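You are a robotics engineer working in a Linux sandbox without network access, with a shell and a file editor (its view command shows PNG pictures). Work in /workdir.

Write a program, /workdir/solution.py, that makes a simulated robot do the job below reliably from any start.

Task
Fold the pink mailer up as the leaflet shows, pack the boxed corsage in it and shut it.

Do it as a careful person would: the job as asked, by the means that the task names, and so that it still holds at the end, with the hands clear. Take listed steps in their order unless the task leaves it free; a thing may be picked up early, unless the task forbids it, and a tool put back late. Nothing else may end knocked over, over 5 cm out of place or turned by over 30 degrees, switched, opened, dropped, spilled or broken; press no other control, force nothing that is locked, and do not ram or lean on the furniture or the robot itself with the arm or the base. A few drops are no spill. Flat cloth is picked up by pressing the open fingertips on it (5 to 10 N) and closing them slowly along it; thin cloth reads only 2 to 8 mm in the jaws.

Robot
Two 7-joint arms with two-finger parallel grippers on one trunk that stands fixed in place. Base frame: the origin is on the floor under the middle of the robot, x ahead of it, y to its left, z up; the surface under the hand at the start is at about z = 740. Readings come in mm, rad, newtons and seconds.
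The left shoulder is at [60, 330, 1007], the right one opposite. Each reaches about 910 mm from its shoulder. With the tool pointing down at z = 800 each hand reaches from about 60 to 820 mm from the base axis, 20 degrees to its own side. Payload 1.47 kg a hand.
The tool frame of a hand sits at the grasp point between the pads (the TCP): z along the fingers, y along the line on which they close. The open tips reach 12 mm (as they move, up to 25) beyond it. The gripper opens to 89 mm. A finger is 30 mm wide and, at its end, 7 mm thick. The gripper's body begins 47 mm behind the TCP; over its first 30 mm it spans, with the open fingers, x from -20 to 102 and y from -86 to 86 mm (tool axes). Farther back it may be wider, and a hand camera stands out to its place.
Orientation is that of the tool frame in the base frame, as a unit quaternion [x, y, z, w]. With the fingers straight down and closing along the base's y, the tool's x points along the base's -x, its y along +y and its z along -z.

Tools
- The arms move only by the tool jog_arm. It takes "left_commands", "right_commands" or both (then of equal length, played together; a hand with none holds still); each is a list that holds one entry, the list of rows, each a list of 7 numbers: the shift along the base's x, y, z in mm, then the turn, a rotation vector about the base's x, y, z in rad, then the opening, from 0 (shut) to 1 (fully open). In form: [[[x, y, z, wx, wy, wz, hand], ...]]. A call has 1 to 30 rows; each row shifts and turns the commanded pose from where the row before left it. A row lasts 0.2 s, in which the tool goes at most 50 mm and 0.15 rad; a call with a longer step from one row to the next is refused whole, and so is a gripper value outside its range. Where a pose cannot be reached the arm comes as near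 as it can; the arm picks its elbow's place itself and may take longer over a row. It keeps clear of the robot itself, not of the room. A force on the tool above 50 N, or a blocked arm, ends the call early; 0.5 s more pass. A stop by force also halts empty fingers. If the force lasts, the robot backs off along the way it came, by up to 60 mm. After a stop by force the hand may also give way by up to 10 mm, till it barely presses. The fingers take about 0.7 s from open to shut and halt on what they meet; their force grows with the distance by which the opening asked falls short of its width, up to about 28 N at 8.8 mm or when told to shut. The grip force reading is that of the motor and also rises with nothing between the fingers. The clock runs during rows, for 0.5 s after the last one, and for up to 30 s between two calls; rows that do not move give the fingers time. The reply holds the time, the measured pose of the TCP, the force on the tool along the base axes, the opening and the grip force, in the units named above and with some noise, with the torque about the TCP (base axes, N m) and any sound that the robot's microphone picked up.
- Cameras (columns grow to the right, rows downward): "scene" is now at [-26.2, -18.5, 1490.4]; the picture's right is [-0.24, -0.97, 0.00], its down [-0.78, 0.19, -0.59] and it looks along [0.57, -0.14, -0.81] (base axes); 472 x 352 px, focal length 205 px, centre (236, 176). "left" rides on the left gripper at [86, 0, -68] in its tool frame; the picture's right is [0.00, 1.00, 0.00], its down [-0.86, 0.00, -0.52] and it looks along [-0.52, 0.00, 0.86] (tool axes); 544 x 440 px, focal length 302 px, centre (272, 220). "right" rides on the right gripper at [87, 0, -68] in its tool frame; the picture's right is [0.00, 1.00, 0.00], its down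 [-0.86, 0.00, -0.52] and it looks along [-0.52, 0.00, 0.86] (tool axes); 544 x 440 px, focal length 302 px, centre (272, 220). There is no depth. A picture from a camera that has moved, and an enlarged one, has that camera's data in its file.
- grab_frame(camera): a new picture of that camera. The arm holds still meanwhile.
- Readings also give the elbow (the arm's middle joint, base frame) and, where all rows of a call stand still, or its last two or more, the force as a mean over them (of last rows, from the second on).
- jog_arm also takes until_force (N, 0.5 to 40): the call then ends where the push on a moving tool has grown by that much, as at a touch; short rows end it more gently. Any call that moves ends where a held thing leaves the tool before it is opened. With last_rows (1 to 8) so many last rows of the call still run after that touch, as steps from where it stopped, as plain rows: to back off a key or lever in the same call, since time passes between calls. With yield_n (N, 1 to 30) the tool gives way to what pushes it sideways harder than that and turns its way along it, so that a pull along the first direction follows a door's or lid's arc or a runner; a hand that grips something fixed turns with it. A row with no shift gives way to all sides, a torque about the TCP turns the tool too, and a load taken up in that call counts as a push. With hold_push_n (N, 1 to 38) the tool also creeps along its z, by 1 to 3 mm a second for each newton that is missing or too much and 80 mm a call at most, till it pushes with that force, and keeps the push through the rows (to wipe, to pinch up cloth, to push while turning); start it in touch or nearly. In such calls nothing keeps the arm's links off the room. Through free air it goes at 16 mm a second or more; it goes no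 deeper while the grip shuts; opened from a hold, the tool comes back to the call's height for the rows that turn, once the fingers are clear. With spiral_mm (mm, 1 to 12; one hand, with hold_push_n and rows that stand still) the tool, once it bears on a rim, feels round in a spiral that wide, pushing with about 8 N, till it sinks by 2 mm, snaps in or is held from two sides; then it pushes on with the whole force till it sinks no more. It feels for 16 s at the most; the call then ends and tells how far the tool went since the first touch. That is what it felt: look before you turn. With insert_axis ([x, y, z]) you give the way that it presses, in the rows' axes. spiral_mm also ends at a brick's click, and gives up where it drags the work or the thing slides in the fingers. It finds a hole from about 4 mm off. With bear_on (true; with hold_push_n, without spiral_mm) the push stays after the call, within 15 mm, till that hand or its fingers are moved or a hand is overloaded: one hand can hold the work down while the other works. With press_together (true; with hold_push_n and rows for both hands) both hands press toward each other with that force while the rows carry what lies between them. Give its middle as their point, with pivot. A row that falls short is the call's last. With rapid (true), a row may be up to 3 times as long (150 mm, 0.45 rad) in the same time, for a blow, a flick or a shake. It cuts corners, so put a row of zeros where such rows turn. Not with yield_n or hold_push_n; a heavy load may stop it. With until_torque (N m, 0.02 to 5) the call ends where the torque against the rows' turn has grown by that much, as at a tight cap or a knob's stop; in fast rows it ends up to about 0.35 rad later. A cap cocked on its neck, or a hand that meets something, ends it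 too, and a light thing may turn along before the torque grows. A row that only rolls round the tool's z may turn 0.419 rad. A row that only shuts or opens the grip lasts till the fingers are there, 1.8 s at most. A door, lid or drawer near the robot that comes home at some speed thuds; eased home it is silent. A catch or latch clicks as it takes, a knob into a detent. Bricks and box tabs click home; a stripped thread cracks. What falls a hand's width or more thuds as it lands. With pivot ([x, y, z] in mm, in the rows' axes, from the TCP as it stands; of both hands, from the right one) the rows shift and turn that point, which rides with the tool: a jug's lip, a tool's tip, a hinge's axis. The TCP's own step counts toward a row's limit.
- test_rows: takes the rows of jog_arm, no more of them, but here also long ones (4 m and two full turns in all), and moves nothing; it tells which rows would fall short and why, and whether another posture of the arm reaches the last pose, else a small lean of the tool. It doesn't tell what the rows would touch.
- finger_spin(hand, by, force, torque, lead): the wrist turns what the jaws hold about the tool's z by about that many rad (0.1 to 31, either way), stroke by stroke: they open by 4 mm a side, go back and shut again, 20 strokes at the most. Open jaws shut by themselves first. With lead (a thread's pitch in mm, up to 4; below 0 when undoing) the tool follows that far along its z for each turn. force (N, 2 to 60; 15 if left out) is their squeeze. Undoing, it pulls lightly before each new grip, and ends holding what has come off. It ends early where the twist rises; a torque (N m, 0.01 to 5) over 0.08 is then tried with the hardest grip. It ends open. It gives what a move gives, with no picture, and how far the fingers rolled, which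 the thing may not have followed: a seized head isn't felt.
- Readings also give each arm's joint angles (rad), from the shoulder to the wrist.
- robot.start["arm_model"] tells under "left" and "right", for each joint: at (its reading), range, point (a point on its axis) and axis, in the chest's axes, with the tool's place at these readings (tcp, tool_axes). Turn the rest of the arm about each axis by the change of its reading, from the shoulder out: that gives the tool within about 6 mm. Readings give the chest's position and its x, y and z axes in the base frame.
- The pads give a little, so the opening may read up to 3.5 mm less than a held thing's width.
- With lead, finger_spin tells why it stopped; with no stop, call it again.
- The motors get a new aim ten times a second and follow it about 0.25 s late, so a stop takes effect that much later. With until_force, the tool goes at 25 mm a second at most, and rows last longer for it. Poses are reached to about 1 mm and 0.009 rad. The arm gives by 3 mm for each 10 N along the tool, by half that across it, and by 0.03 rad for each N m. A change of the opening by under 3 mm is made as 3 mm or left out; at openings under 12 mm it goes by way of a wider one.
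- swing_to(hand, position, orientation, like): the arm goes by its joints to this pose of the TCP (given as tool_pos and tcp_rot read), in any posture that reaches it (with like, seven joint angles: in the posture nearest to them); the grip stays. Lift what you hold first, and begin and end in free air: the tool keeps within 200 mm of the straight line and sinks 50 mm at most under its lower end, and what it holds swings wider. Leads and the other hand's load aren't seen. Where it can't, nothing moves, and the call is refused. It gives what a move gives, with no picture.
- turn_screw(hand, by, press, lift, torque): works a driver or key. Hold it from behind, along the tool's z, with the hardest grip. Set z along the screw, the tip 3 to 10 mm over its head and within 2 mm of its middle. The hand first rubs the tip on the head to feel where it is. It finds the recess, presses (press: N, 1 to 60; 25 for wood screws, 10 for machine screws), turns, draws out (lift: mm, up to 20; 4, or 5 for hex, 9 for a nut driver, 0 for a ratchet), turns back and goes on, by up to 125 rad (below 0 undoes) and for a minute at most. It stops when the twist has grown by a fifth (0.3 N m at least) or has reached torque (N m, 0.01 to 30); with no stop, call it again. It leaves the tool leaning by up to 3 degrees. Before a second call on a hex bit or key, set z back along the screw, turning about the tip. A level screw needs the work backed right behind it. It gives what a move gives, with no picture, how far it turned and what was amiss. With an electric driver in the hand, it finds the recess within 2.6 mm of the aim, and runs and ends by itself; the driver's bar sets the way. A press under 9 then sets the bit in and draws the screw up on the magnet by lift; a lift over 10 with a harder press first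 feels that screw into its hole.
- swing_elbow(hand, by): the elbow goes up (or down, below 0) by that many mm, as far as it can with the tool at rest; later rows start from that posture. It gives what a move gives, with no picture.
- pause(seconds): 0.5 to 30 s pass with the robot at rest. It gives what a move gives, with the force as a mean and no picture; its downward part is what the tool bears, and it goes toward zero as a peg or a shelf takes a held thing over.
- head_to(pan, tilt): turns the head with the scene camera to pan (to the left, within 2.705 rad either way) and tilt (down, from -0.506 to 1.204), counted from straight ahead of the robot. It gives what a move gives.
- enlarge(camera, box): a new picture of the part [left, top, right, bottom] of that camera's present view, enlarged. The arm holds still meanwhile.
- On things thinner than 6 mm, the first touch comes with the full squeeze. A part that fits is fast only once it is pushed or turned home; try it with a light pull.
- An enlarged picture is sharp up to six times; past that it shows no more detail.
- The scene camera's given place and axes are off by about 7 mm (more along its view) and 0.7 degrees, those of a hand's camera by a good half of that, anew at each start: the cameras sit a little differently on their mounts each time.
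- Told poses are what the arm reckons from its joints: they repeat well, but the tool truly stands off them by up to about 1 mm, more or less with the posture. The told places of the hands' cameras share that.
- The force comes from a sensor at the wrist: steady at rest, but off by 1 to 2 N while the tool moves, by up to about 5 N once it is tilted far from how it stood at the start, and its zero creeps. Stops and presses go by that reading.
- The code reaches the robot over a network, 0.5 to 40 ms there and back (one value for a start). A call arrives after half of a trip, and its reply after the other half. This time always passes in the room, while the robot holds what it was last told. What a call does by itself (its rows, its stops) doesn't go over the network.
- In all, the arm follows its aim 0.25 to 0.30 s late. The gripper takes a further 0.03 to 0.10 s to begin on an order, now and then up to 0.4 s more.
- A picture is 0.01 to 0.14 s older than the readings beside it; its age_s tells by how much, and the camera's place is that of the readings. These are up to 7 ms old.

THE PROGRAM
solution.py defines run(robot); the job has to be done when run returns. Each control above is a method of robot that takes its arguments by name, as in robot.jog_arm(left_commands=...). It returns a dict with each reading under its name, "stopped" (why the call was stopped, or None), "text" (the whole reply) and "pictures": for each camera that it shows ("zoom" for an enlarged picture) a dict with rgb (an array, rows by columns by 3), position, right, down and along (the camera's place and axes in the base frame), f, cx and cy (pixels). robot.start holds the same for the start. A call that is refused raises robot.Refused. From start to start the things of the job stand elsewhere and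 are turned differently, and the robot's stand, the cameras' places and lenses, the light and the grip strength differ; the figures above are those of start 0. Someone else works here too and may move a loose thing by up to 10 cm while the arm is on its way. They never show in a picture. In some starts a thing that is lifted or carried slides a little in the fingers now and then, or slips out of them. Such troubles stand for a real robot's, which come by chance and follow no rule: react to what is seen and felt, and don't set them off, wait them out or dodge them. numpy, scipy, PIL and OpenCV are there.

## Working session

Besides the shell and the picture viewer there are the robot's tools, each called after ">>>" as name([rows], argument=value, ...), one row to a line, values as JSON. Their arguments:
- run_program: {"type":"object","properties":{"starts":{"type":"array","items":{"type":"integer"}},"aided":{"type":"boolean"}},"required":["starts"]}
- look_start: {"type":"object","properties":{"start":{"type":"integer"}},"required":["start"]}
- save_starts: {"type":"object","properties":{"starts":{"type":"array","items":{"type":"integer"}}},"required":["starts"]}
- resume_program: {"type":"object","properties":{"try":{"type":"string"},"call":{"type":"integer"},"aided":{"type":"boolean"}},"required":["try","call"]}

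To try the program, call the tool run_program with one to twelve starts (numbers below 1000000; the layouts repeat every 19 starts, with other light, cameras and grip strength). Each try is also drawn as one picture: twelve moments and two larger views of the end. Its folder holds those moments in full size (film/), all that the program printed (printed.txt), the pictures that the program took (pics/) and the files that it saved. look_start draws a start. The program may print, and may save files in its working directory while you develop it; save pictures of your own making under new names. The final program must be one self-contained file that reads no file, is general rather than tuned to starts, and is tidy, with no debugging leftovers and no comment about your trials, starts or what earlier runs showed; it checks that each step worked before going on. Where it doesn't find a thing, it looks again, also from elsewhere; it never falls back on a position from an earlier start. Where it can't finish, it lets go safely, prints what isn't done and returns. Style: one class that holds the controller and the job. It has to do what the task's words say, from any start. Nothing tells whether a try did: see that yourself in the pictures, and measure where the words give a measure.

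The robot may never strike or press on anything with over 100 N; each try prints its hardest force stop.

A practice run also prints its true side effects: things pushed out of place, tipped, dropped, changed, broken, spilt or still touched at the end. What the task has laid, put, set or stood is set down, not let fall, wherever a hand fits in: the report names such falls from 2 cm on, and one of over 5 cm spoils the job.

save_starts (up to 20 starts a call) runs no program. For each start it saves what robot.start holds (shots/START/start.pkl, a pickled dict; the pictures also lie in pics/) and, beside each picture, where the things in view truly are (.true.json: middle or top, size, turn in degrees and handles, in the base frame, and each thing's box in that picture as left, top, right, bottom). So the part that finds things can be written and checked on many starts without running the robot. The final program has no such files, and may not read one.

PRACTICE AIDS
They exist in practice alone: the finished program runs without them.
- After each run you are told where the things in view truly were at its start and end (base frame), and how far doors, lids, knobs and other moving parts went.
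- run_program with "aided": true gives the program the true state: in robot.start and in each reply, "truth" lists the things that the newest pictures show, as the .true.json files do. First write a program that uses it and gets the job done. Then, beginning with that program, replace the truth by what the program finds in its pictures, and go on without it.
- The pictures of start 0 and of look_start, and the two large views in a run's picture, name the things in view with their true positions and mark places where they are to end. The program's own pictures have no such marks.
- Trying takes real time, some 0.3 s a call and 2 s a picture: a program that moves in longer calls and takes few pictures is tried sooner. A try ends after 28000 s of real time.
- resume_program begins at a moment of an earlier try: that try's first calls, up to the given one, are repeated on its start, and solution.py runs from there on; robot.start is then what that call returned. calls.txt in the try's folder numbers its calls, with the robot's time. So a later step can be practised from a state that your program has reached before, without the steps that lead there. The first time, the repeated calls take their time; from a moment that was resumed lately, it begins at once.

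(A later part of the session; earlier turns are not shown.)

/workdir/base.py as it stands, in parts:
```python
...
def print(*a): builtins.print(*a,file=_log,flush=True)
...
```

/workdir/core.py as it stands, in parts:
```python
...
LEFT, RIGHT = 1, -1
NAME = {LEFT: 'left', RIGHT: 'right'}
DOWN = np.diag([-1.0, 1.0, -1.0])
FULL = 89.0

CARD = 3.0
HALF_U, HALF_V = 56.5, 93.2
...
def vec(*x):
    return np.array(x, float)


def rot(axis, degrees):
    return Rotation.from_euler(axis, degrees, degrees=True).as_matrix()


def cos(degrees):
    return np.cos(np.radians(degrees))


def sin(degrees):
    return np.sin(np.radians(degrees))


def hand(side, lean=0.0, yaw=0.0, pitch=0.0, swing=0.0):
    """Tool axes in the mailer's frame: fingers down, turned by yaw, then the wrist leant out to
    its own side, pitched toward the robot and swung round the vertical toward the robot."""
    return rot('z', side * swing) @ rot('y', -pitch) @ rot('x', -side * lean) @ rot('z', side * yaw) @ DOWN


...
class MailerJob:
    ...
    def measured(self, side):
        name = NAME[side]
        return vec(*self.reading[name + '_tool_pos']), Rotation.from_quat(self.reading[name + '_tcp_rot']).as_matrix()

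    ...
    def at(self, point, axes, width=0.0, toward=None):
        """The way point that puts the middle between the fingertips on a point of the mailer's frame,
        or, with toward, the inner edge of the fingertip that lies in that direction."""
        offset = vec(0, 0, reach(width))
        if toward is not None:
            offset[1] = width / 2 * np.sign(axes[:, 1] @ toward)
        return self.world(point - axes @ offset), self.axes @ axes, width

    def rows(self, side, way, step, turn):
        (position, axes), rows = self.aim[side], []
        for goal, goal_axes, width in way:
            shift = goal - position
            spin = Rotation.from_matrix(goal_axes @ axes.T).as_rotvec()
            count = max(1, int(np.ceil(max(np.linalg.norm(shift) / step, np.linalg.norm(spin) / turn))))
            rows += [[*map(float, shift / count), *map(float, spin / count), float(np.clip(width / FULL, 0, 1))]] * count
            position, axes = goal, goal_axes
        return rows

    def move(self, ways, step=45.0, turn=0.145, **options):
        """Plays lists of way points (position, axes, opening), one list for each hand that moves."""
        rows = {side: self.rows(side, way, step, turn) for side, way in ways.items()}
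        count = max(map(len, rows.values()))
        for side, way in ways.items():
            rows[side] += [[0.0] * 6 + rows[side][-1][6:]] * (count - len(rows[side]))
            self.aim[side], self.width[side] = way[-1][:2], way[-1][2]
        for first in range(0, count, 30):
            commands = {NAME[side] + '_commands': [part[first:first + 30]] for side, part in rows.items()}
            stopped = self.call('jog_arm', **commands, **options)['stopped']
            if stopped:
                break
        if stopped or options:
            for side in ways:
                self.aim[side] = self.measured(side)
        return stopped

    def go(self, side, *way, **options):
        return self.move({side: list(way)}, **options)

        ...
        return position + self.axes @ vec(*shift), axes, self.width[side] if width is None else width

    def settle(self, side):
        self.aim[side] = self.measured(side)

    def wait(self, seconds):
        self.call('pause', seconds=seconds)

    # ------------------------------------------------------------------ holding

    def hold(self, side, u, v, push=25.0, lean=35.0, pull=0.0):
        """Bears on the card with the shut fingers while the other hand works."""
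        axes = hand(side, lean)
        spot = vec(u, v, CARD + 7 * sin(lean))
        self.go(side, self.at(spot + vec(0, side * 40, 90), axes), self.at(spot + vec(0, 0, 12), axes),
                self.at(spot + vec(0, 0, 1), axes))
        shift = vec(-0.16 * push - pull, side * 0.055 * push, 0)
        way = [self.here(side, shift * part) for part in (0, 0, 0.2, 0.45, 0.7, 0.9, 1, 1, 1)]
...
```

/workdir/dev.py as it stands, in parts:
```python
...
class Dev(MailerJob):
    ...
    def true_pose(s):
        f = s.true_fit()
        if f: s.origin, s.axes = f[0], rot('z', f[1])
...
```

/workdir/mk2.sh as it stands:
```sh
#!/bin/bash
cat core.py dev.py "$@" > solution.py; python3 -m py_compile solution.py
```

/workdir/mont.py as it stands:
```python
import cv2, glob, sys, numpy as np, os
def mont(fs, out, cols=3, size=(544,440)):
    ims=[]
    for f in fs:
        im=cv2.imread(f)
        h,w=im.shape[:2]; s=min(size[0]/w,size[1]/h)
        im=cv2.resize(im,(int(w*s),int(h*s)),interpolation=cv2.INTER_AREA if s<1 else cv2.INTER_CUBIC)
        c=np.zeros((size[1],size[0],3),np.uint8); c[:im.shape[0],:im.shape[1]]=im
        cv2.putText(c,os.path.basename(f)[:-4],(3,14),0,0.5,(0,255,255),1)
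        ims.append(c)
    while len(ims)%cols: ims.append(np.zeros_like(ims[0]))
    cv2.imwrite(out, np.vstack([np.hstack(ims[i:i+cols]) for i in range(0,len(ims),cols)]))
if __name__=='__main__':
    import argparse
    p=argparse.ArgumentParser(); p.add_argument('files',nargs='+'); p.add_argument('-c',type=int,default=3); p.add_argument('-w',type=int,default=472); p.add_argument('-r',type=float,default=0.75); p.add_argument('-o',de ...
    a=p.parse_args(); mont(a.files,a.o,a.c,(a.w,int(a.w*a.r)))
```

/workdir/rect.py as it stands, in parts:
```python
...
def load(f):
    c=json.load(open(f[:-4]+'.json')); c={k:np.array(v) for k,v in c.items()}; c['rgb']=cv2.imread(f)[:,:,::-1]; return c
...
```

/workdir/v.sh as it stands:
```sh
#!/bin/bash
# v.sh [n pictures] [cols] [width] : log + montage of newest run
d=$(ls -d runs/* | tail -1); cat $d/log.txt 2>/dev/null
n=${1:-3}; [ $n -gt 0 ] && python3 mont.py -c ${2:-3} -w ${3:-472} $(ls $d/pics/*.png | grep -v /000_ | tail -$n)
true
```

```bash
cd /workdir
cat > kin.py <<'E'
import pickle, numpy as np
from core import *
np.set_printoptions(precision=1,suppress=True,linewidth=200)
class Arm:
    def __init__(s,start,side):
        m=start['arm_model'][NAME[side]]; s.q0=np.array(m['at']); s.lim=np.array(m['range']); s.c=np.array(start['chest position'])
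        s.pt=np.array(m['point'])+s.c; s.ax=np.array(m['axis']); s.ax/=np.linalg.norm(s.ax,axis=1)[:,None]; s.tcp=np.array(m['tcp'])+s.c
        s.R=Rotation.from_matrix(np.array(m['tool_axes']).T).as_matrix(); s.side=side
    def fk(s,q):
        R=np.eye(3); t=np.zeros(3); P=[];A=[]
        Q=Rotation.from_rotvec(s.ax*(q-s.q0)[:,None]).as_matrix()
        for i in range(7):
            P.append(R@s.pt[i]+t); A.append(R@s.ax[i])
            t=t+R@(s.pt[i]-Q[i]@s.pt[i]); R=R@Q[i]
        return R@s.tcp+t,R@s.R,np.array(P),np.array(A)
    def jac(s,q):
        p,R,P,A=s.fk(q); return p,R,np.vstack([np.cross(A,p-P).T/1000,A.T]),P,A
    def ik(s,q,p1,R1,n=30,W=None):
        W=np.eye(7) if W is None else np.diag(W)
        for i in range(n):
            p,R,J,P,A=s.jac(q); e=np.r_[(p1-p)/1000,Rotation.from_matrix(R1@R.T).as_rotvec()]
            if np.linalg.norm(e)<1e-4: break
            q=q+W@J.T@np.linalg.solve(J@W@J.T+1e-5*np.eye(6),e)
        return q
    def follow(s,q,p1,R1,n=20,W=None):
        p,R,_,_=s.fk(q); rv=Rotation.from_matrix(R1@R.T).as_rotvec()
        for t in np.linspace(0,1,n+1)[1:]: q=s.ik(q,p+(p1-p)*t,Rotation.from_rotvec(rv*t).as_matrix()@R,W=W)
        return q
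class Fake:
    def __init__(s,i): s.start=pickle.load(open(f'shots/{i}/start.pkl','rb'))
if __name__=='__main__':
    r=Fake(3); j=MailerJob(r); j.origin=vec(344,89,740); j.axes=rot('z',-7)
    a=Arm(r.start,RIGHT); print(a.fk(a.q0)[2], r.start['right_elbow'], np.degrees(a.lim))
    q=a.follow(a.q0,*j.at(vec(-75,-90,150),hand(RIGHT,yaw=90),FULL)[:2]); print(np.degrees(q),a.fk(q)[2][3],'obs [46 -10 14 139 3 51 -26] 51 -322 1304')
    a=Arm(r.start,LEFT)
    q=a.follow(a.q0,*j.at(vec(35,100,130),hand(LEFT,35))[:2]); q=a.follow(q,*j.at(vec(35,55,4),hand(LEFT,35))[:2]); print(np.degrees(q),a.fk(q)[2][3],'obs [110 -47 -111 153 -30 18 -164] 183 528 1193')
    q=a.follow(q,*j.at(vec(0,130,5),hand(LEFT,45))[:2]); print(np.degrees(q),a.fk(q)[2][3],'obs [78 -77 -110 153 -55 44 -162] 47 623 1058')
E
python3 kin.py
```

```text
[[  60.  -329.9 1007. ]
 [  60.  -329.9 1007. ]
 [  31.3 -356.2 1297.4]
 [  76.7 -330.8 1304.2]
 [ 381.  -158.6 1271.7]
 [ 381.  -158.6 1271.7]
 [ 447.  -120.7 1174.8]] [77.0, -331.0, 1304.0] [[-175.  175.]
 [-116.  118.]
 [-175.  175.]
 [  -3.  181.]
 [-175.  175.]
 [ -95.  178.]
 [-175.  175.]]
[ 46.2 -10.   13.2 138.9   2.9  51.  -25.7] [  50.8 -322.2 1304.4] obs [46 -10 14 139 3 51 -26] 51 -322 1304
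[  64.3   14.9  -49.5  147.1   75.1   47.8 -236. ] [ 142.9  249.8 1281.4] obs [110 -47 -111 153 -30 18 -164] 183 528 1193
[  48.8   19.1  -55.2  149.3   70.6   65.3 -252.4] [ 174.2  265.  1274.1] obs [78 -77 -110 153 -55 44 -162] 47 623 1058
```

```bash
cd /workdir && cat > k2.py <<'E'
from kin import *
import sys
r=Fake(3); j=MailerJob(r)
def solve(a,p1,R1,ey,flip):
    q=np.radians([35,-5,0,125,0,65,-140.]) if not flip else np.radians([35,-5,0,125,170,-65,40.])
    p,R,_,_=a.fk(q); rv=Rotation.from_matrix(R1@R.T).as_rotvec(); e0=a.fk(q)[2][3][1]
    for t in list(np.linspace(0,1,25))+[1]*6:
        pp,RR,J,P,A=a.jac(q); Je=np.zeros(7); Je[:3]=np.cross(A[:3],P[3]-P[:3])[:,1]/1000
        e=np.r_[(p+(p1-p)*t-pp)/1000,Rotation.from_matrix(Rotation.from_rotvec(rv*t).as_matrix()@R@RR.T).as_rotvec(),(e0+(ey-e0)*t-P[3][1])/1000]
        J=np.vstack([J,Je]); q=q+J.T@np.linalg.solve(J@J.T+1e-5*np.eye(7),e)
    return (np.degrees(q)+180)%360-180,np.linalg.norm(e),P
for side in (RIGHT,LEFT):
  a=Arm(r.start,side)
  for x in (300,450):
    j.origin=vec(x,140,740)
    for name,p,R in [('hold35',(0,side*30,4),hand(side,35)),('pinch0',(0,side*90,15),hand(side,0)),('roll25',(0,side*65,62),hand(side,25)),('under45',(0,side*220,8),hand(side,45)),('ear50',(-60,side*130,20),hand(side,50)),('wing75',(50,side*120,100),hand(side,75,swing=20))]:
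        out=[]
        for ey,flip in ([(310,0),(220,0),(310,1),(220,1)] if side==RIGHT else [(550,0),(400,0),(250,0),(330,1)]):
            q,e,P=solve(a,*j.at(vec(*p),R)[:2],side*ey,flip); out.append(f"{q[4]:5.0f}{q[5]:4.0f}{q[6]:5.0f} q4{q[3]:4.0f}{'!' if e>2e-3 else ' '}")
        print(NAME[side][0],x,f'{name:8}',' | '.join(out))
E
python3 k2.py
```

```text
r 300 hold35    -111  -1  -40 q4 129  |   105   9  134 q4 132  |    74 -31  142 q4 134  |   -71 -25  -67 q4 136 
r 300 pinch0     -50  46  -87 q4 129  |     2  32 -124 q4 133  |  -115  47   68 q4 -70! |   107 -75  111 q4 103 
r 300 roll25       6   8 -135 q4 147  |    72  29  178 q4 141  |   110 -42  113 q4 123  |  -138 -29    9 q4 118 
r 300 under45     99  39  113 q4 161! |   104  56  117 q4 162  |   -82 -48  -99 q4 157  |   -78 -65  -94 q4 156 
r 300 ear50      128  32  100 q4 159  |   127  54  119 q4 163  |   -45 -48 -121 q4 167  |   -53 -61 -103 q4 164 
r 300 wing75     139  61   96 q4 161  |   144  74  111 q4 163  |   -43 -77 -118 q4 159  |   -41 -89 -102 q4 156 
r 450 hold35      -3   4 -149 q4 124  |    67  18  160 q4 117  |   111 -41   80 q4  93  |  -133 -33   -9 q4  90 
r 450 pinch0     -51  55 -104 q4 107  |   -10  41 -129 q4 111  |   -36 -96  -92 q4  72! |   109 -80   87 q4  67!
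r 450 roll25      -3  20 -142 q4 124  |    47  29 -177 q4 121  |   100 -67   86 q4  91! |  -164 -42   24 q4  83 
r 450 under45     78  39  126 q4 136  |    89  57  124 q4 135  |  -105 -51  -64 q4 118  |   -90 -69  -68 q4 119 
r 450 ear50       96  31  118 q4 140  |   103  50  122 q4 140  |   -87 -42  -79 q4 132  |   -79 -60  -75 q4 131 
r 450 wing75     122  55  106 q4 136  |   128  70  116 q4 138  |   -60 -66  -90 q4 129  |   -54 -81  -77 q4 126 
l 300 hold35     -51  13 -150 q4 171  |    67  20  130 q4 168  |    86  48  120 q4 166  |  -102 -42  -88 q4 156 
l 300 pinch0     -68  54 -111 q4 165  |   -28  28 -138 q4 170  |    42  32  174 q4 169  |   158 -31   48 q4 142 
l 300 roll25     -42  38 -146 q4 172  |    26  33  169 q4 173  |    61  53  145 q4 169  |  -135 -40  -46 q4 149 
l 300 under45    -24  50  159 q4 155  |    38  56  110 q4 154  |    64  85   89 q4 150  |  -108 -93 -114 q4 136 
l 300 ear50      -37  36  168 q4 172! |    37  50  114 q4 172  |    64  76   94 q4 168  |  -110 -81 -122 q4 156 
l 300 wing75      20  41  140 q4 166  |    66  76  106 q4 160  |    81 111   97 q4 158  |   -96-111 -110 q4 148 
l 450 hold35     -39  24 -155 q4 143  |    43  25  146 q4 142  |    74  50  127 q4 139  |  -119 -48  -57 q4 118 
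l 450 pinch0     -72  65 -117 q4 137  |   -34  34 -141 q4 141  |    22  31  178 q4 142  |   156 -43   36 q4 109 
l 450 roll25     -42  40 -146 q4 143  |    18  32  171 q4 145  |    56  50  144 q4 141  |  -142 -48  -32 q4 114 
l 450 under45      3  46  150 q4 132  |    47  62  118 q4 128  |    73  93  103 q4 125  |  -100 -98  -85 q4 103 
l 450 ear50        7  36  150 q4 150  |    52  54  117 q4 146  |    73  82  104 q4 143  |  -107 -81  -90 q4 126 
l 450 wing75      53  45  127 q4 139  |    79  77  114 q4 136  |    97 109  113 q4 136  |   -82-106  -78 q4 117 
```

```bash
cd /workdir && python3 - <<'E'
s=open('core.py').read()
s=s.replace('''    # ------------------------------------------------------------------ holding
''','''    # ------------------------------------------------------------------ arm postures

    def chain(self, side, joints):
        """Tool position, tool axes, joint places and joint axes for many postures at once."""
        model = self.robot.start['arm_model'][NAME[side]]
        points = np.array(model['point']) + self.robot.start['chest position']
        turn, shift = np.broadcast_to(np.eye(3), (len(joints), 3, 3)), np.zeros((len(joints), 3))
        places, axes = [], []
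        for point, axis, angle in zip(points, np.array(model['axis']), (joints - model['at']).T):
            places.append(turn @ point + shift)
            axes.append(turn @ axis)
            turn = turn @ Rotation.from_rotvec(np.outer(angle, axis)).as_matrix()
            shift = places[-1] - turn @ point
        tool = turn @ (np.array(model['tcp']) + self.robot.start['chest position']) + shift
        return tool, turn @ np.array(model['tool_axes']).T, np.stack(places, 1), np.stack(axes, 1)

    def approach(self, side, joints, position, axes, elbow_y=None):
        """One least-motion step of many postures toward a tool pose; also gives the error and the joint places."""
        tool, tool_axes, places, joint_axes = self.chain(side, joints)
        jacobian = np.concatenate([np.cross(joint_axes, tool[:, None] - places) / 1000, joint_axes], 2)
        error = np.hstack([(position - tool) / 1000, Rotation.from_matrix(axes @ tool_axes.transpose(0, 2, 1)).as_rotvec()])
        if elbow_y is not None:
            lever = np.cross(joint_axes, places[:, 3:4] - places)[:, :, 1:2] / 1000
            lever[:, 3:] = 0
            jacobian = np.concatenate([jacobian, lever], 2)
            error = np.hstack([error, (elbow_y - places[:, 3, 1])[:, None] / 1000])
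        square = jacobian.transpose(0, 2, 1) @ jacobian + 1e-4 * np.eye(error.shape[1])
        step = (jacobian @ np.linalg.solve(square, error[:, :, None]))[:, :, 0]
        step /= np.maximum(1, np.abs(step).max(1, keepdims=True) / 0.4)
        return joints + step, np.linalg.norm(error, axis=1), places

    def strain_of(self, side, joints, start, way):
        """How near each posture comes to a joint's end, a stretched wrist or the room beside the shoulder along a way."""
        limits = np.array(self.robot.start['arm_model'][NAME[side]]['range'])
        (position, axes), worst = start, np.zeros(len(joints))
        for row in self.rows(start, way, 45.0, 0.145):
            position, axes = position + row[:3], Rotation.from_rotvec(row[3:6]).as_matrix() @ axes
            joints, _, places = self.approach(side, joints, position, axes)
            room = np.degrees(np.minimum(joints - limits[:, 0], limits[:, 1] - joints))
            room[:, 3] += 8
            outside = side * places[:, 3:5, 1] - ELBOW_ROOM[side]
            worst = np.maximum.reduce([worst, (25 - room.min(1)) / 12, (22 - np.degrees(abs(joints[:, 5]))) / 18,
                                       (outside.max(1) + 25) / 25, (230 - side * places[:, 3, 1]) / 130])
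        return worst

    def enter(self, side, way):
        """Goes to the first point of a way through free air, in a posture that can follow the rest."""
        now = vec(*self.reading[NAME[side] + '_joint angles'])
        staying = self.strain_of(side, now[None], self.aim[side], way)[0]
        if staying > 0.7:
            elbows = np.repeat(side * np.linspace(170, ELBOW_ROOM[side] - 25, 6), 3)
            joints = np.tile(np.radians([[35, -5, 0, 130, q5, q6, 0] for q5, q6 in ((-30, 55), (80, 50), (-90, -50))]), (6, 1))
            for _ in range(30):
                joints, error, _ = self.approach(side, joints, *way[0][:2], elbows)
            joints = (joints + np.pi) % (2 * np.pi) - np.pi
            strain = self.strain_of(side, joints, way[0][:2], way) + 10 * (error > 0.005)
            best = np.argmin(np.maximum(strain, 0.2) + 0.04 * np.abs(joints - now).sum(1) + 0.4 * (joints[:, 5] < 0))
            self.note(f'plan {NAME[side]} stay {staying:.2f} best {strain[best]:.2f} {np.degrees(joints[best]).round()}')
            if strain[best] < staying - 0.1:
                self.call('swing_to', hand=NAME[side], position=way[0][0].tolist(), like=joints[best].tolist(),
                          orientation=Rotation.from_matrix(way[0][1]).as_quat().tolist())
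                self.settle(side)
        self.go(side, way[0])

    # ------------------------------------------------------------------ holding
''')
s=s.replace('''    def rows(self, side, way, step, turn):
        (position, axes), rows = self.aim[side], []''','''    @staticmethod
    def rows(start, way, step, turn):
        (position, axes), rows = start, []''')
s=s.replace("self.rows(side, way, step, turn)","self.rows(self.aim[side], way, step, turn)")
s=s.replace("FULL = 89.0\n","FULL = 89.0\nELBOW_ROOM = {LEFT: 560.0, RIGHT: 325.0}\n")
open('core.py','w').write(s)
E
cat > k3.py <<'E'
from kin import *
import time
class Sim(MailerJob):
    def __init__(s,i):
        MailerJob.__init__(s,Fake(i)); s.reading=dict(s.reading); s.arm={h:Arm(s.robot.start,h) for h in NAME}; s.q={h:s.arm[h].q0 for h in NAME}
    def note(s,t,*a): print('  ',t)
    def upd(s,h):
        p,R,P,A=s.arm[h].fk(s.q[h]); n=NAME[h]; s.reading.update({n+'_tool_pos':p,n+'_tcp_rot':Rotation.from_matrix(R).as_quat(),n+'_joint angles':s.q[h],n+'_elbow':P[3]}); return P
    def call(s,tool,**k):
        if tool=='swing_to':
            h=LEFT if k['hand']=='left' else RIGHT; q1=np.array(k['like'])
            F=[s.arm[h].fk(s.q[h]+(q1-s.q[h])*t) for t in np.linspace(0,1,20)]
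            print('   swing: max elbow',max(h*f[2][3][1] for f in F).round(),'min z',min(f[0][2] for f in F).round(),'dq',np.degrees(q1-s.q[h]).round())
            s.q[h]=q1; s.upd(h)
        if tool=='jog_arm':
            for h in NAME:
                for r in k.get(NAME[h]+'_commands',[[]])[0]:
                    p,R,_,_=s.arm[h].fk(s.q[h]); s.q[h]=s.arm[h].ik(s.q[h],p+r[:3],Rotation.from_rotvec(r[3:6]).as_matrix()@R); P=s.upd(h)
                    s.lo=np.minimum(s.lo,np.r_[np.degrees(s.q[h]),P[3][1],P[4][1]]); s.hi=np.maximum(s.hi,np.r_[np.degrees(s.q[h]),P[3][1],P[4][1]])
        return {'stopped':None}
    def phase(s,name,h,way):
        t=time.time(); s.lo=np.full(9,999.); s.hi=-s.lo; s.enter(h,way); t=time.time()-t; s.lo=np.full(9,999.); s.hi=-s.lo; s.go(h,*way)
        print(name,NAME[h],f'{t:.2f}s',' '.join(f'{a:.0f}..{b:.0f}' for a,b in zip(s.lo,s.hi)))
if __name__=='__main__':
  for x,y in((320,140),(440,70)):
    j=Sim(3); j.origin=vec(x,y,740); print('---',x,y)
    P=lambda u,v,z,R:j.at(vec(u,v,z),R)
    j.phase('hold',LEFT,[P(35,80,120,hand(LEFT,35)),P(35,30,4,hand(LEFT,35))])
    j.phase('front',RIGHT,[P(-75,-35,100,hand(RIGHT,yaw=90)),P(-75,-35,0,hand(RIGHT,yaw=90)),P(23,-55,40,hand(RIGHT,28,yaw=90)),P(-60,-55,100,hand(RIGHT,yaw=90))])
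    j.phase('back',RIGHT,[P(170,-100,100,hand(RIGHT,yaw=109)),P(170,-100,0,hand(RIGHT,yaw=109)),P(130,-100,80,hand(RIGHT,yaw=109,pitch=30)),P(170,-100,0,hand(RIGHT,yaw=90)),P(-12,-100,135,hand(RIGHT,yaw=90)),P(200,0,130,hand(RIGHT,yaw=90)),P(-160,0,100,hand(RIGHT,yaw=90)),P(100,0,240,hand(RIGHT,yaw=90))])
    for h in (RIGHT,LEFT):
        j.phase('ears',h,[P(-60,h*190,130,hand(h,50)),P(-90,h*126,20,hand(h,50)),P(-20,h*55,20,hand(h,50)),P(0,h*175,70,hand(h,50)),P(90,h*126,20,hand(h,50,swing=12)),P(20,h*55,20,hand(h,50,swing=12)),P(0,h*175,90,hand(h,50))])
        if h==RIGHT: j.phase('hold',RIGHT,[P(0,-80,120,hand(RIGHT,35)),P(0,-35,4,hand(RIGHT,35))])
    for h in (LEFT,RIGHT):
        j.phase('side',h,[P(0,h*180,130,hand(h)),P(0,h*180,0,hand(h)),P(0,h*40,110,hand(h)),P(0,h*170,90,hand(h,10)),P(0,h*85,62,hand(h,10)),P(0,h*90,15,hand(h))])
E
python3 k3.py
```

```text
--- 320 140
   plan left stay 5.44 best 0.00 [ -8. -22.   5. 158.  46.  57. 146.]
   swing: max elbow 402.0 min z 880.0 dq [-43.   8.  22.  30.  54. -24. 305.]
hold left 0.01s -8..1 -22..3 5..12 157..160 46..73 35..57 125..146 316..322 275..341
   plan right stay 1.27 best 0.57 [119.  14. -54. 125.  15.  48. -34.]
   swing: max elbow 331.0 min z 864.0 dq [ 76.  21. -40.   9.  17. -24. 116.]
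front right 0.02s 81..119 8..28 -54..-27 125..137 7..74 21..48 -101..-31 -245..-156 -29..52
   plan right stay 0.85 best 0.14 [  7.  30.  40. 101. -23.  57. -16.]
   swing: max elbow 274.0 min z 831.0 dq [-97.  22.  80. -27. -30.  10.  16.]
back right 0.03s 0..26 0..48 23..59 68..128 -61..-0 30..80 -34..28 -286..-209 -40..74
   plan right stay 8.78 best 0.76 [-19. -53.  51. 172.  97.  78. 148.]
   swing: max elbow 289.0 min z 886.0 dq [-36. -84.   0.  93. 121.  -2. 171.]
ears right 0.02s -81..-19 -53..-11 51..118 144..172 97..134 47..78 128..148 -265..-128 -232..-73
   plan right stay 1.30 best 0.15 [  53.   14.  -22.  128. -115.  -38.  -20.]
   swing: max elbow 307.0 min z 837.0 dq [  87.   35.  -85.  -32. -212.  -97. -152.]
hold right 0.01s 48..53 14..32 -22..-11 128..130 -115..-80 -38..-33 -55..-20 -248..-190 -117..-101
   plan left stay 0.80 best 0.69 [-81. -25.  36. 157.  41.  91. 109.]
   swing: max elbow 326.0 min z 764.0 dq [-82. -28.  24.   0. -33.  56. -16.]
ears left 0.02s -87..-66 -25..18 36..67 150..171 41..84 42..91 100..121 243..431 348..491
   plan left stay 1.15 best 0.34 [ 91. -30. -70. 139. 146. -58.  44.]
   swing: max elbow 462.0 min z 846.0 dq [ 178.  -21. -123.  -14.   99. -135.  -69.]
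side left 0.02s 91..146 -36..-21 -112..-70 131..146 133..153 -58..-34 39..65 368..492 113..310
   plan right stay 1.00 best 0.36 [   8.  -12.   40.  140.   10.   50. -140.]
   swing: max elbow 301.0 min z 764.0 dq [-40. -44.  51.  10.  91.  83. -85.]
side right 0.02s -1..17 -12..22 40..52 117..148 -25..26 26..51 -154..-107 -300..-259 -110..29
--- 440 70
   plan left stay 6.40 best 0.37 [ 101.  -48.  -91.  138.  -23.   37. -154.]
   swing: max elbow 535.0 min z 880.0 dq [ 67. -18. -74.  10. -15. -44.   4.]
hold left 0.01s 101..127 -51..-48 -117..-91 137..139 -30..-23 17..37 -154..-153 494..535 284..332
   plan right stay 1.23 best 0.26 [ 66.   9. -16. 124.   3.  47. -42.]
   swing: max elbow 331.0 min z 864.0 dq [ 23.  17.  -3.   9.   5. -25. 108.]
front right 0.02s 31..66 8..22 -16..5 124..130 1..53 24..47 -101..-42 -259..-196 -99..-17
back right 0.01s 33..72 5..59 -39..-0 39..129 -13..11 12..82 -65..-21 -277..-168 -89..28
   plan right stay 8.01 best 0.68 [-63. -29.  66. 152.  81.  80. 132.]
   swing: max elbow 313.0 min z 886.0 dq [-109.  -61.   75.   84.   76.   -1.  184.]
ears right 0.02s -112..-63 -43..-20 66..125 127..154 81..116 60..80 118..133 -225..-140 -291..-142
hold right 0.00s -93..-73 -38..-20 98..125 127..133 73..96 52..54 144..157 -213..-127 -141..-84
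   plan left stay 2.85 best 0.00 [ 35. -14. -54. 150.  41.  63. 136.]
   swing: max elbow 513.0 min z 764.0 dq [-92.  36.  63.  13.  71.  46. 289.]
ears left 0.02s 35..50 -14..33 -56..-43 128..155 41..97 59..75 109..136 239..389 279..434
   plan left stay 4.97 best 0.08 [  85.  -29.  -70.  139.  -33.   57. -142.]
   swing: max elbow 462.0 min z 846.0 dq [  45.  -43.  -13.    1.  -96.  -16. -264.]
side left 0.02s 85..145 -29..-15 -123..-70 131..144 -39..-17 32..57 -152..-133 362..462 164..323
   plan right stay 3.83 best 0.87 [  55.   31.  -36.   94. -160.  -62.   13.]
   swing: max elbow 309.0 min z 764.0 dq [ 147.   69. -161.  -33. -256. -116. -131.]
side right 0.02s 46..59 29..51 -36..-28 64..102 -160..-147 -72..-46 1..28 -217..-127 -146..65
```

```bash
cd /workdir && cat > t2.py <<'E'
def run(robot):
    j=Dev(robot,11); j.note('start'); j.strain=vec(-8.6,1.9,-12.6)
    j.go(RIGHT,j.at(vec(-40,-190,140),hand(RIGHT,yaw=90),FULL),j.at(vec(160,-150,130),hand(RIGHT,yaw=100),FULL))
    side=RIGHT
    for yaw,lead,dip,slow in [(109,6.5,1,0),(109,7,3,1),(103,7,3,1),(103,9,3,1),(115,7,3,1),(103,5,2,1),(103,7,4,0)]:
        j.true_pose()
        out=vec(sin(yaw),cos(yaw),0)
        axes = Rotation.from_rotvec(np.radians(2) * np.cross([0, 0, 1], out)).as_matrix() @ hand(side, yaw=yaw)
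        edge=vec(210,-107,0)+out*15*abs(sin(yaw-108.6))
        def pad(o,shift=(0,0,0)): return j.at(edge+out*o+shift,axes,FULL,out)
        j.go(side,pad(7,(0,0,30)),pad(7,(0,0,4)))
        if not hasattr(j,'fl'):
            j.go(side,pad(7,(0,0,-4)),step=1,until_force=2); j.fl=j.measured(side)[0][2]-pad(7)[0][2]
        z=lambda h:vec(0,0,j.fl+h)
        j.go(side,pad(2,z(0)),pad(-lead/2,z(-dip/2)),pad(-lead,z(-dip)),pad(-lead,z(-dip)))
        j.note(f'  pressed {j.fl:.1f}',side)
        way=[pad(-lead,z(-dip+1.5))]*slow+[pad(-lead,z(0)+vec(-156*(1-cos(a)),0,156*sin(a))) for a in (2,6,11)]
        j.go(side,*way); j.note(f'{yaw} {lead} {dip} {slow}',side)
        j.wait(1); j.note('  +1s')
        j.go(side,pad(8,z(30)))
E
./mk2.sh t2.py
```

```text
(no output)
```

>>> resume_program(try="017_start3", call=11, aided=true)

```text
start 3: the program ran to its end; ended at 75 s after 37 calls; force stops 0; side effects: mailer is still touched; picture: runs/019_start3/film.png
truly, at the start (base frame, mm): pink mailer middle [344.0, 89.0, 741.0], turned -97.0 degrees; boxed corsage middle [502.0, -124.0, 757.0], turned 157.0 degrees; pink mailer inside top [348.0, 88.0, 743.0], turned -97.0 degrees; pink mailer right back ear middle [413.0, -36.0, 741.0], turned to 0.0 degrees (shut 90.0, open 0.0); pink mailer right lid wing middle [501.0, -35.0, 741.0], turned to 0.0 degrees (shut 90.0, open 0.0); pink mailer right inner wall middle [320.0, -98.0, 741.0], turned to 0.0 degrees (shut 90.0, open 0.0); pink mailer right wall top middle [324.0, -66.0, 741.0], turned to 0.0 degrees (shut 90.0, open 0.0); pink mailer right outer wall middle [328.0, -33.0, 741.0], turned to -0.0 degrees (shut 90.0, open 0.0); pink mailer left inner wall middle [367.0, 275.0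, 741.0], turned to 0.0 degrees (shut 90.0, open 0.0); pink mailer left wall top middle [363.0, 243.0, 741.0], turned to 0.0 degrees (shut 90.0, open 0.0); pink mailer left outer wall middle [359.0, 211.0, 741.0], turned to -0.0 degrees (shut 90.0, open 0.0); pink mailer left back ear middle [442.0, 192.0, 741.0], turned to 0.0 degrees (shut 90.0, open 0.0); pink mailer left front ear middle [274.0, 213.0, 741.0], turned to -0.0 degrees (shut 90.0, open 0.0); pink mailer lid middle [513.0, 67.0, 741.0], turned to -0.0 degrees (shut 90.0, open 0.0); pink mailer back wall middle [429.0, 78.0, 741.0], turned to -0.0 degrees (shut 90.0, open 0.0); pink mailer left lid wing middle [527.0, 170.0, 741.0], turned to 0.0 degrees (shut 90.0, open 0.0)
truly, at the end (base frame, mm): pink mailer middle [340.0, 91.0, 741.0], turned -99.0 degrees; boxed corsage middle [502.0, -124.0, 757.0], turned 157.0 degrees; pink mailer inside top [344.0, 90.0, 743.0], turned -99.0 degrees; pink mailer right lid wing middle [493.0, -38.0, 743.0], turned to 1.2 degrees (shut 90.0, open 0.0); pink mailer back wall middle [425.0, 77.0, 742.0], turned to 0.3 degrees (shut 90.0, open 0.0); pink mailer left outer wall middle [359.0, 212.0, 742.0], turned to 0.1 degrees (shut 90.0, open 0.0); pink mailer left back ear middle [441.0, 191.0, 742.0], turned to 0.1 degrees (shut 90.0, open 0.0); pink mailer right back ear middle [405.0, -36.0, 742.0], turned to 0.1 degrees (shut 90.0, open 0.0); pink mailer front wall middle [279.0, 100.0, 770.0], turned to 81.1 degrees (shut 90.0, open 0.0); pink mailer lid middle [508.0, 64.0, 742.0], turned to 0.5 degrees (shut 90.0, open 0.0); pink mailer left front ear middle [297.0, 214.0, 769.0], turned to -0.9 degrees (shut 90.0, open 0.0); pink mailer tuck flap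 middle [588.0, 52.0, 744.0], turned to 0.0 degrees (shut 90.0, open 0.0); pink mailer left inner wall middle [369.0, 277.0, 742.0], turned to -0.0 degrees (shut 90.0, open 0.0); pink mailer left lid wing middle [525.0, 166.0, 742.0], turned to -0.0 degrees (shut 90.0, open 0.0); pink mailer right outer wall middle [321.0, -31.0, 742.0], turned to 0.0 degrees (shut 90.0, open 0.0); pink mailer right front ear middle [261.0, -13.0, 769.0], turned to -0.9 degrees (shut 90.0, open 0.0)
truly, parts that move: pink mailer right back ear turns from 90 (shut) to 0 (open) degrees: 0 at the start, 0 to 0.1 on the way, 0.1 at the end; pink mailer right lid wing turns from 90 (shut) to 0 (open) degrees: 0 at the start, -0.1 to 6.9 on the way, 1.2 at the end; pink mailer right inner wall turns from 90 (shut) to 0 (open) degrees: 0 at the start, 0 to 0 on the way, -0 at the end; pink mailer right wall top turns from 90 (shut) to 0 (open) degrees: 0 at the start, 0 to 0 on the way, -0 at the end; pink mailer right outer wall turns from 90 (shut) to 0 (open) degrees: -0 at the start, -0 to -0 on the way, 0 at the end; pink mailer left inner wall turns from 90 (shut) to 0 (open) degrees: 0 at the start, 0 to 0 on the way, -0 at the end; pink mailer left wall top turns from 90 (shut) to 0 (open) degrees: 0 at the start, 0 to 0 on the way, 0 at the end; pink mailer left outer wall turns from 90 (shut) to 0 (open) degrees: -0 at the start, -0 to 0.1 on the way, 0.1 at the end
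```

```bash
cd /workdir; ./v.sh 0 | grep -v OFF
```

```text
[11 28s] start fw=81 | d[0. 0.] 0.0 
[15 36s]   pressed 1.1 r[167.6 -92.1   3.1] F[ 6.4 -1.9  0.1] w89 fw=81 | d[-0.8  0.1] -0.2 
[16 37s] 109 6.5 1 0 r[163.7 -92.1  33.1] F[ 6.2 -2.4  0.1] w89 bw=7 fw=81 lid=6 rlw=3 | d[-0.8  0.1] -0.2 
[17 38s]   +1s bw=7 fw=81 lid=6 rlw=3 | d[-0.8  0.1] -0.2 
[20 41s]   pressed 1.1 r[168.1 -91.8   2.2] F[ 8.  -2.6  2.1] w89 fw=81 | d[0. 0.] 0.0 
[21 43s] 109 7 3 1 r[163.9 -92.5  33. ] F[ 6.6 -1.9  0.3] w89 bw=7 fw=81 lid=7 rlw=2 | d[-0.8  0.1] -0.4 
[22 44s]   +1s bw=7 fw=81 lid=7 rlw=2 | d[-0.8  0.1] -0.4 
[25 48s]   pressed 1.1 r[168.3 -97.3   2.4] F[ 8.1 -2.1  1.9] w89 fw=81 | d[-0.2  0.2] -0.2 
[26 49s] 103 7 3 1 r[163.6 -97.9  33.4] F[ 6.5 -2.1  0. ] w89 bw=7 fw=81 lid=6 rlw=2 | d[-0.3  0.6] -0.4 
[27 50s]   +1s bw=7 fw=81 lid=6 rlw=2 | d[-0.5  0.5] -0.6 
[30 54s]   pressed 1.1 r[167.1 -97.7   2.7] F[ 9.8 -2.   1.2] w89 fw=81 | d[-0.8  0.1] -0.2 
[31 55s] 103 9 3 1 r[162.5 -98.   34.3] F[ 7.6 -2.7  0.2] w89 bw=8 fw=81 lid=7 rlw=3 | d[-1.9  0.4] -0.4 
[32 56s]   +1s bw=8 fw=81 lid=7 rlw=3 | d[-1.9  0.4] -0.4 
[35 60s]   pressed 1.1 r[171.2 -88.2   2.4] F[ 9.3 -2.5  2.1] w89 fw=81 | d[0. 0.] 0.0 
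[36 61s] 115 7 3 1 r[166.6 -88.3  33. ] F[ 6.8 -3.7  0.1] w89 bw=7 fw=81 lid=6 rlw=7 | d[-0.2  0.2] -0.2 
[37 62s]   +1s bw=6 fw=81 lid=6 rlw=7 | d[-0.2  0.2] -0.2 
[40 66s]   pressed 1.1 r[168.  -97.1   2.4] F[7.  0.  0.2] w89 fw=81 | d[-0.4  0.1] -0.2 
[41 67s] 103 5 2 1 r[164.4 -97.1  33. ] F[ 6.1 -1.  -0.2] w89 bw=8 fw=81 lid=6 rlw=2 | d[-0.8  0.1] -0.4 
[42 69s]   +1s bw=7 fw=81 lid=6 rlw=2 | d[-0.8  0.1] -0.4 
[45 72s]   pressed 1.1 r[168.6 -97.4   2.3] F[ 9.6 -2.3  2.7] w89 fw=81 | d[0. 0.] 0.0 
[46 73s] 103 7 4 0 r[164.1 -97.9  33.3] F[ 7.5 -1.6  0.3] w89 bw=7 fw=81 lid=7 rlw=3 | d[-0.3  0.4] -0.3 
[47 74s]   +1s bw=7 fw=81 lid=7 rlw=3 | d[-0.3  0.4] -0.3 
```

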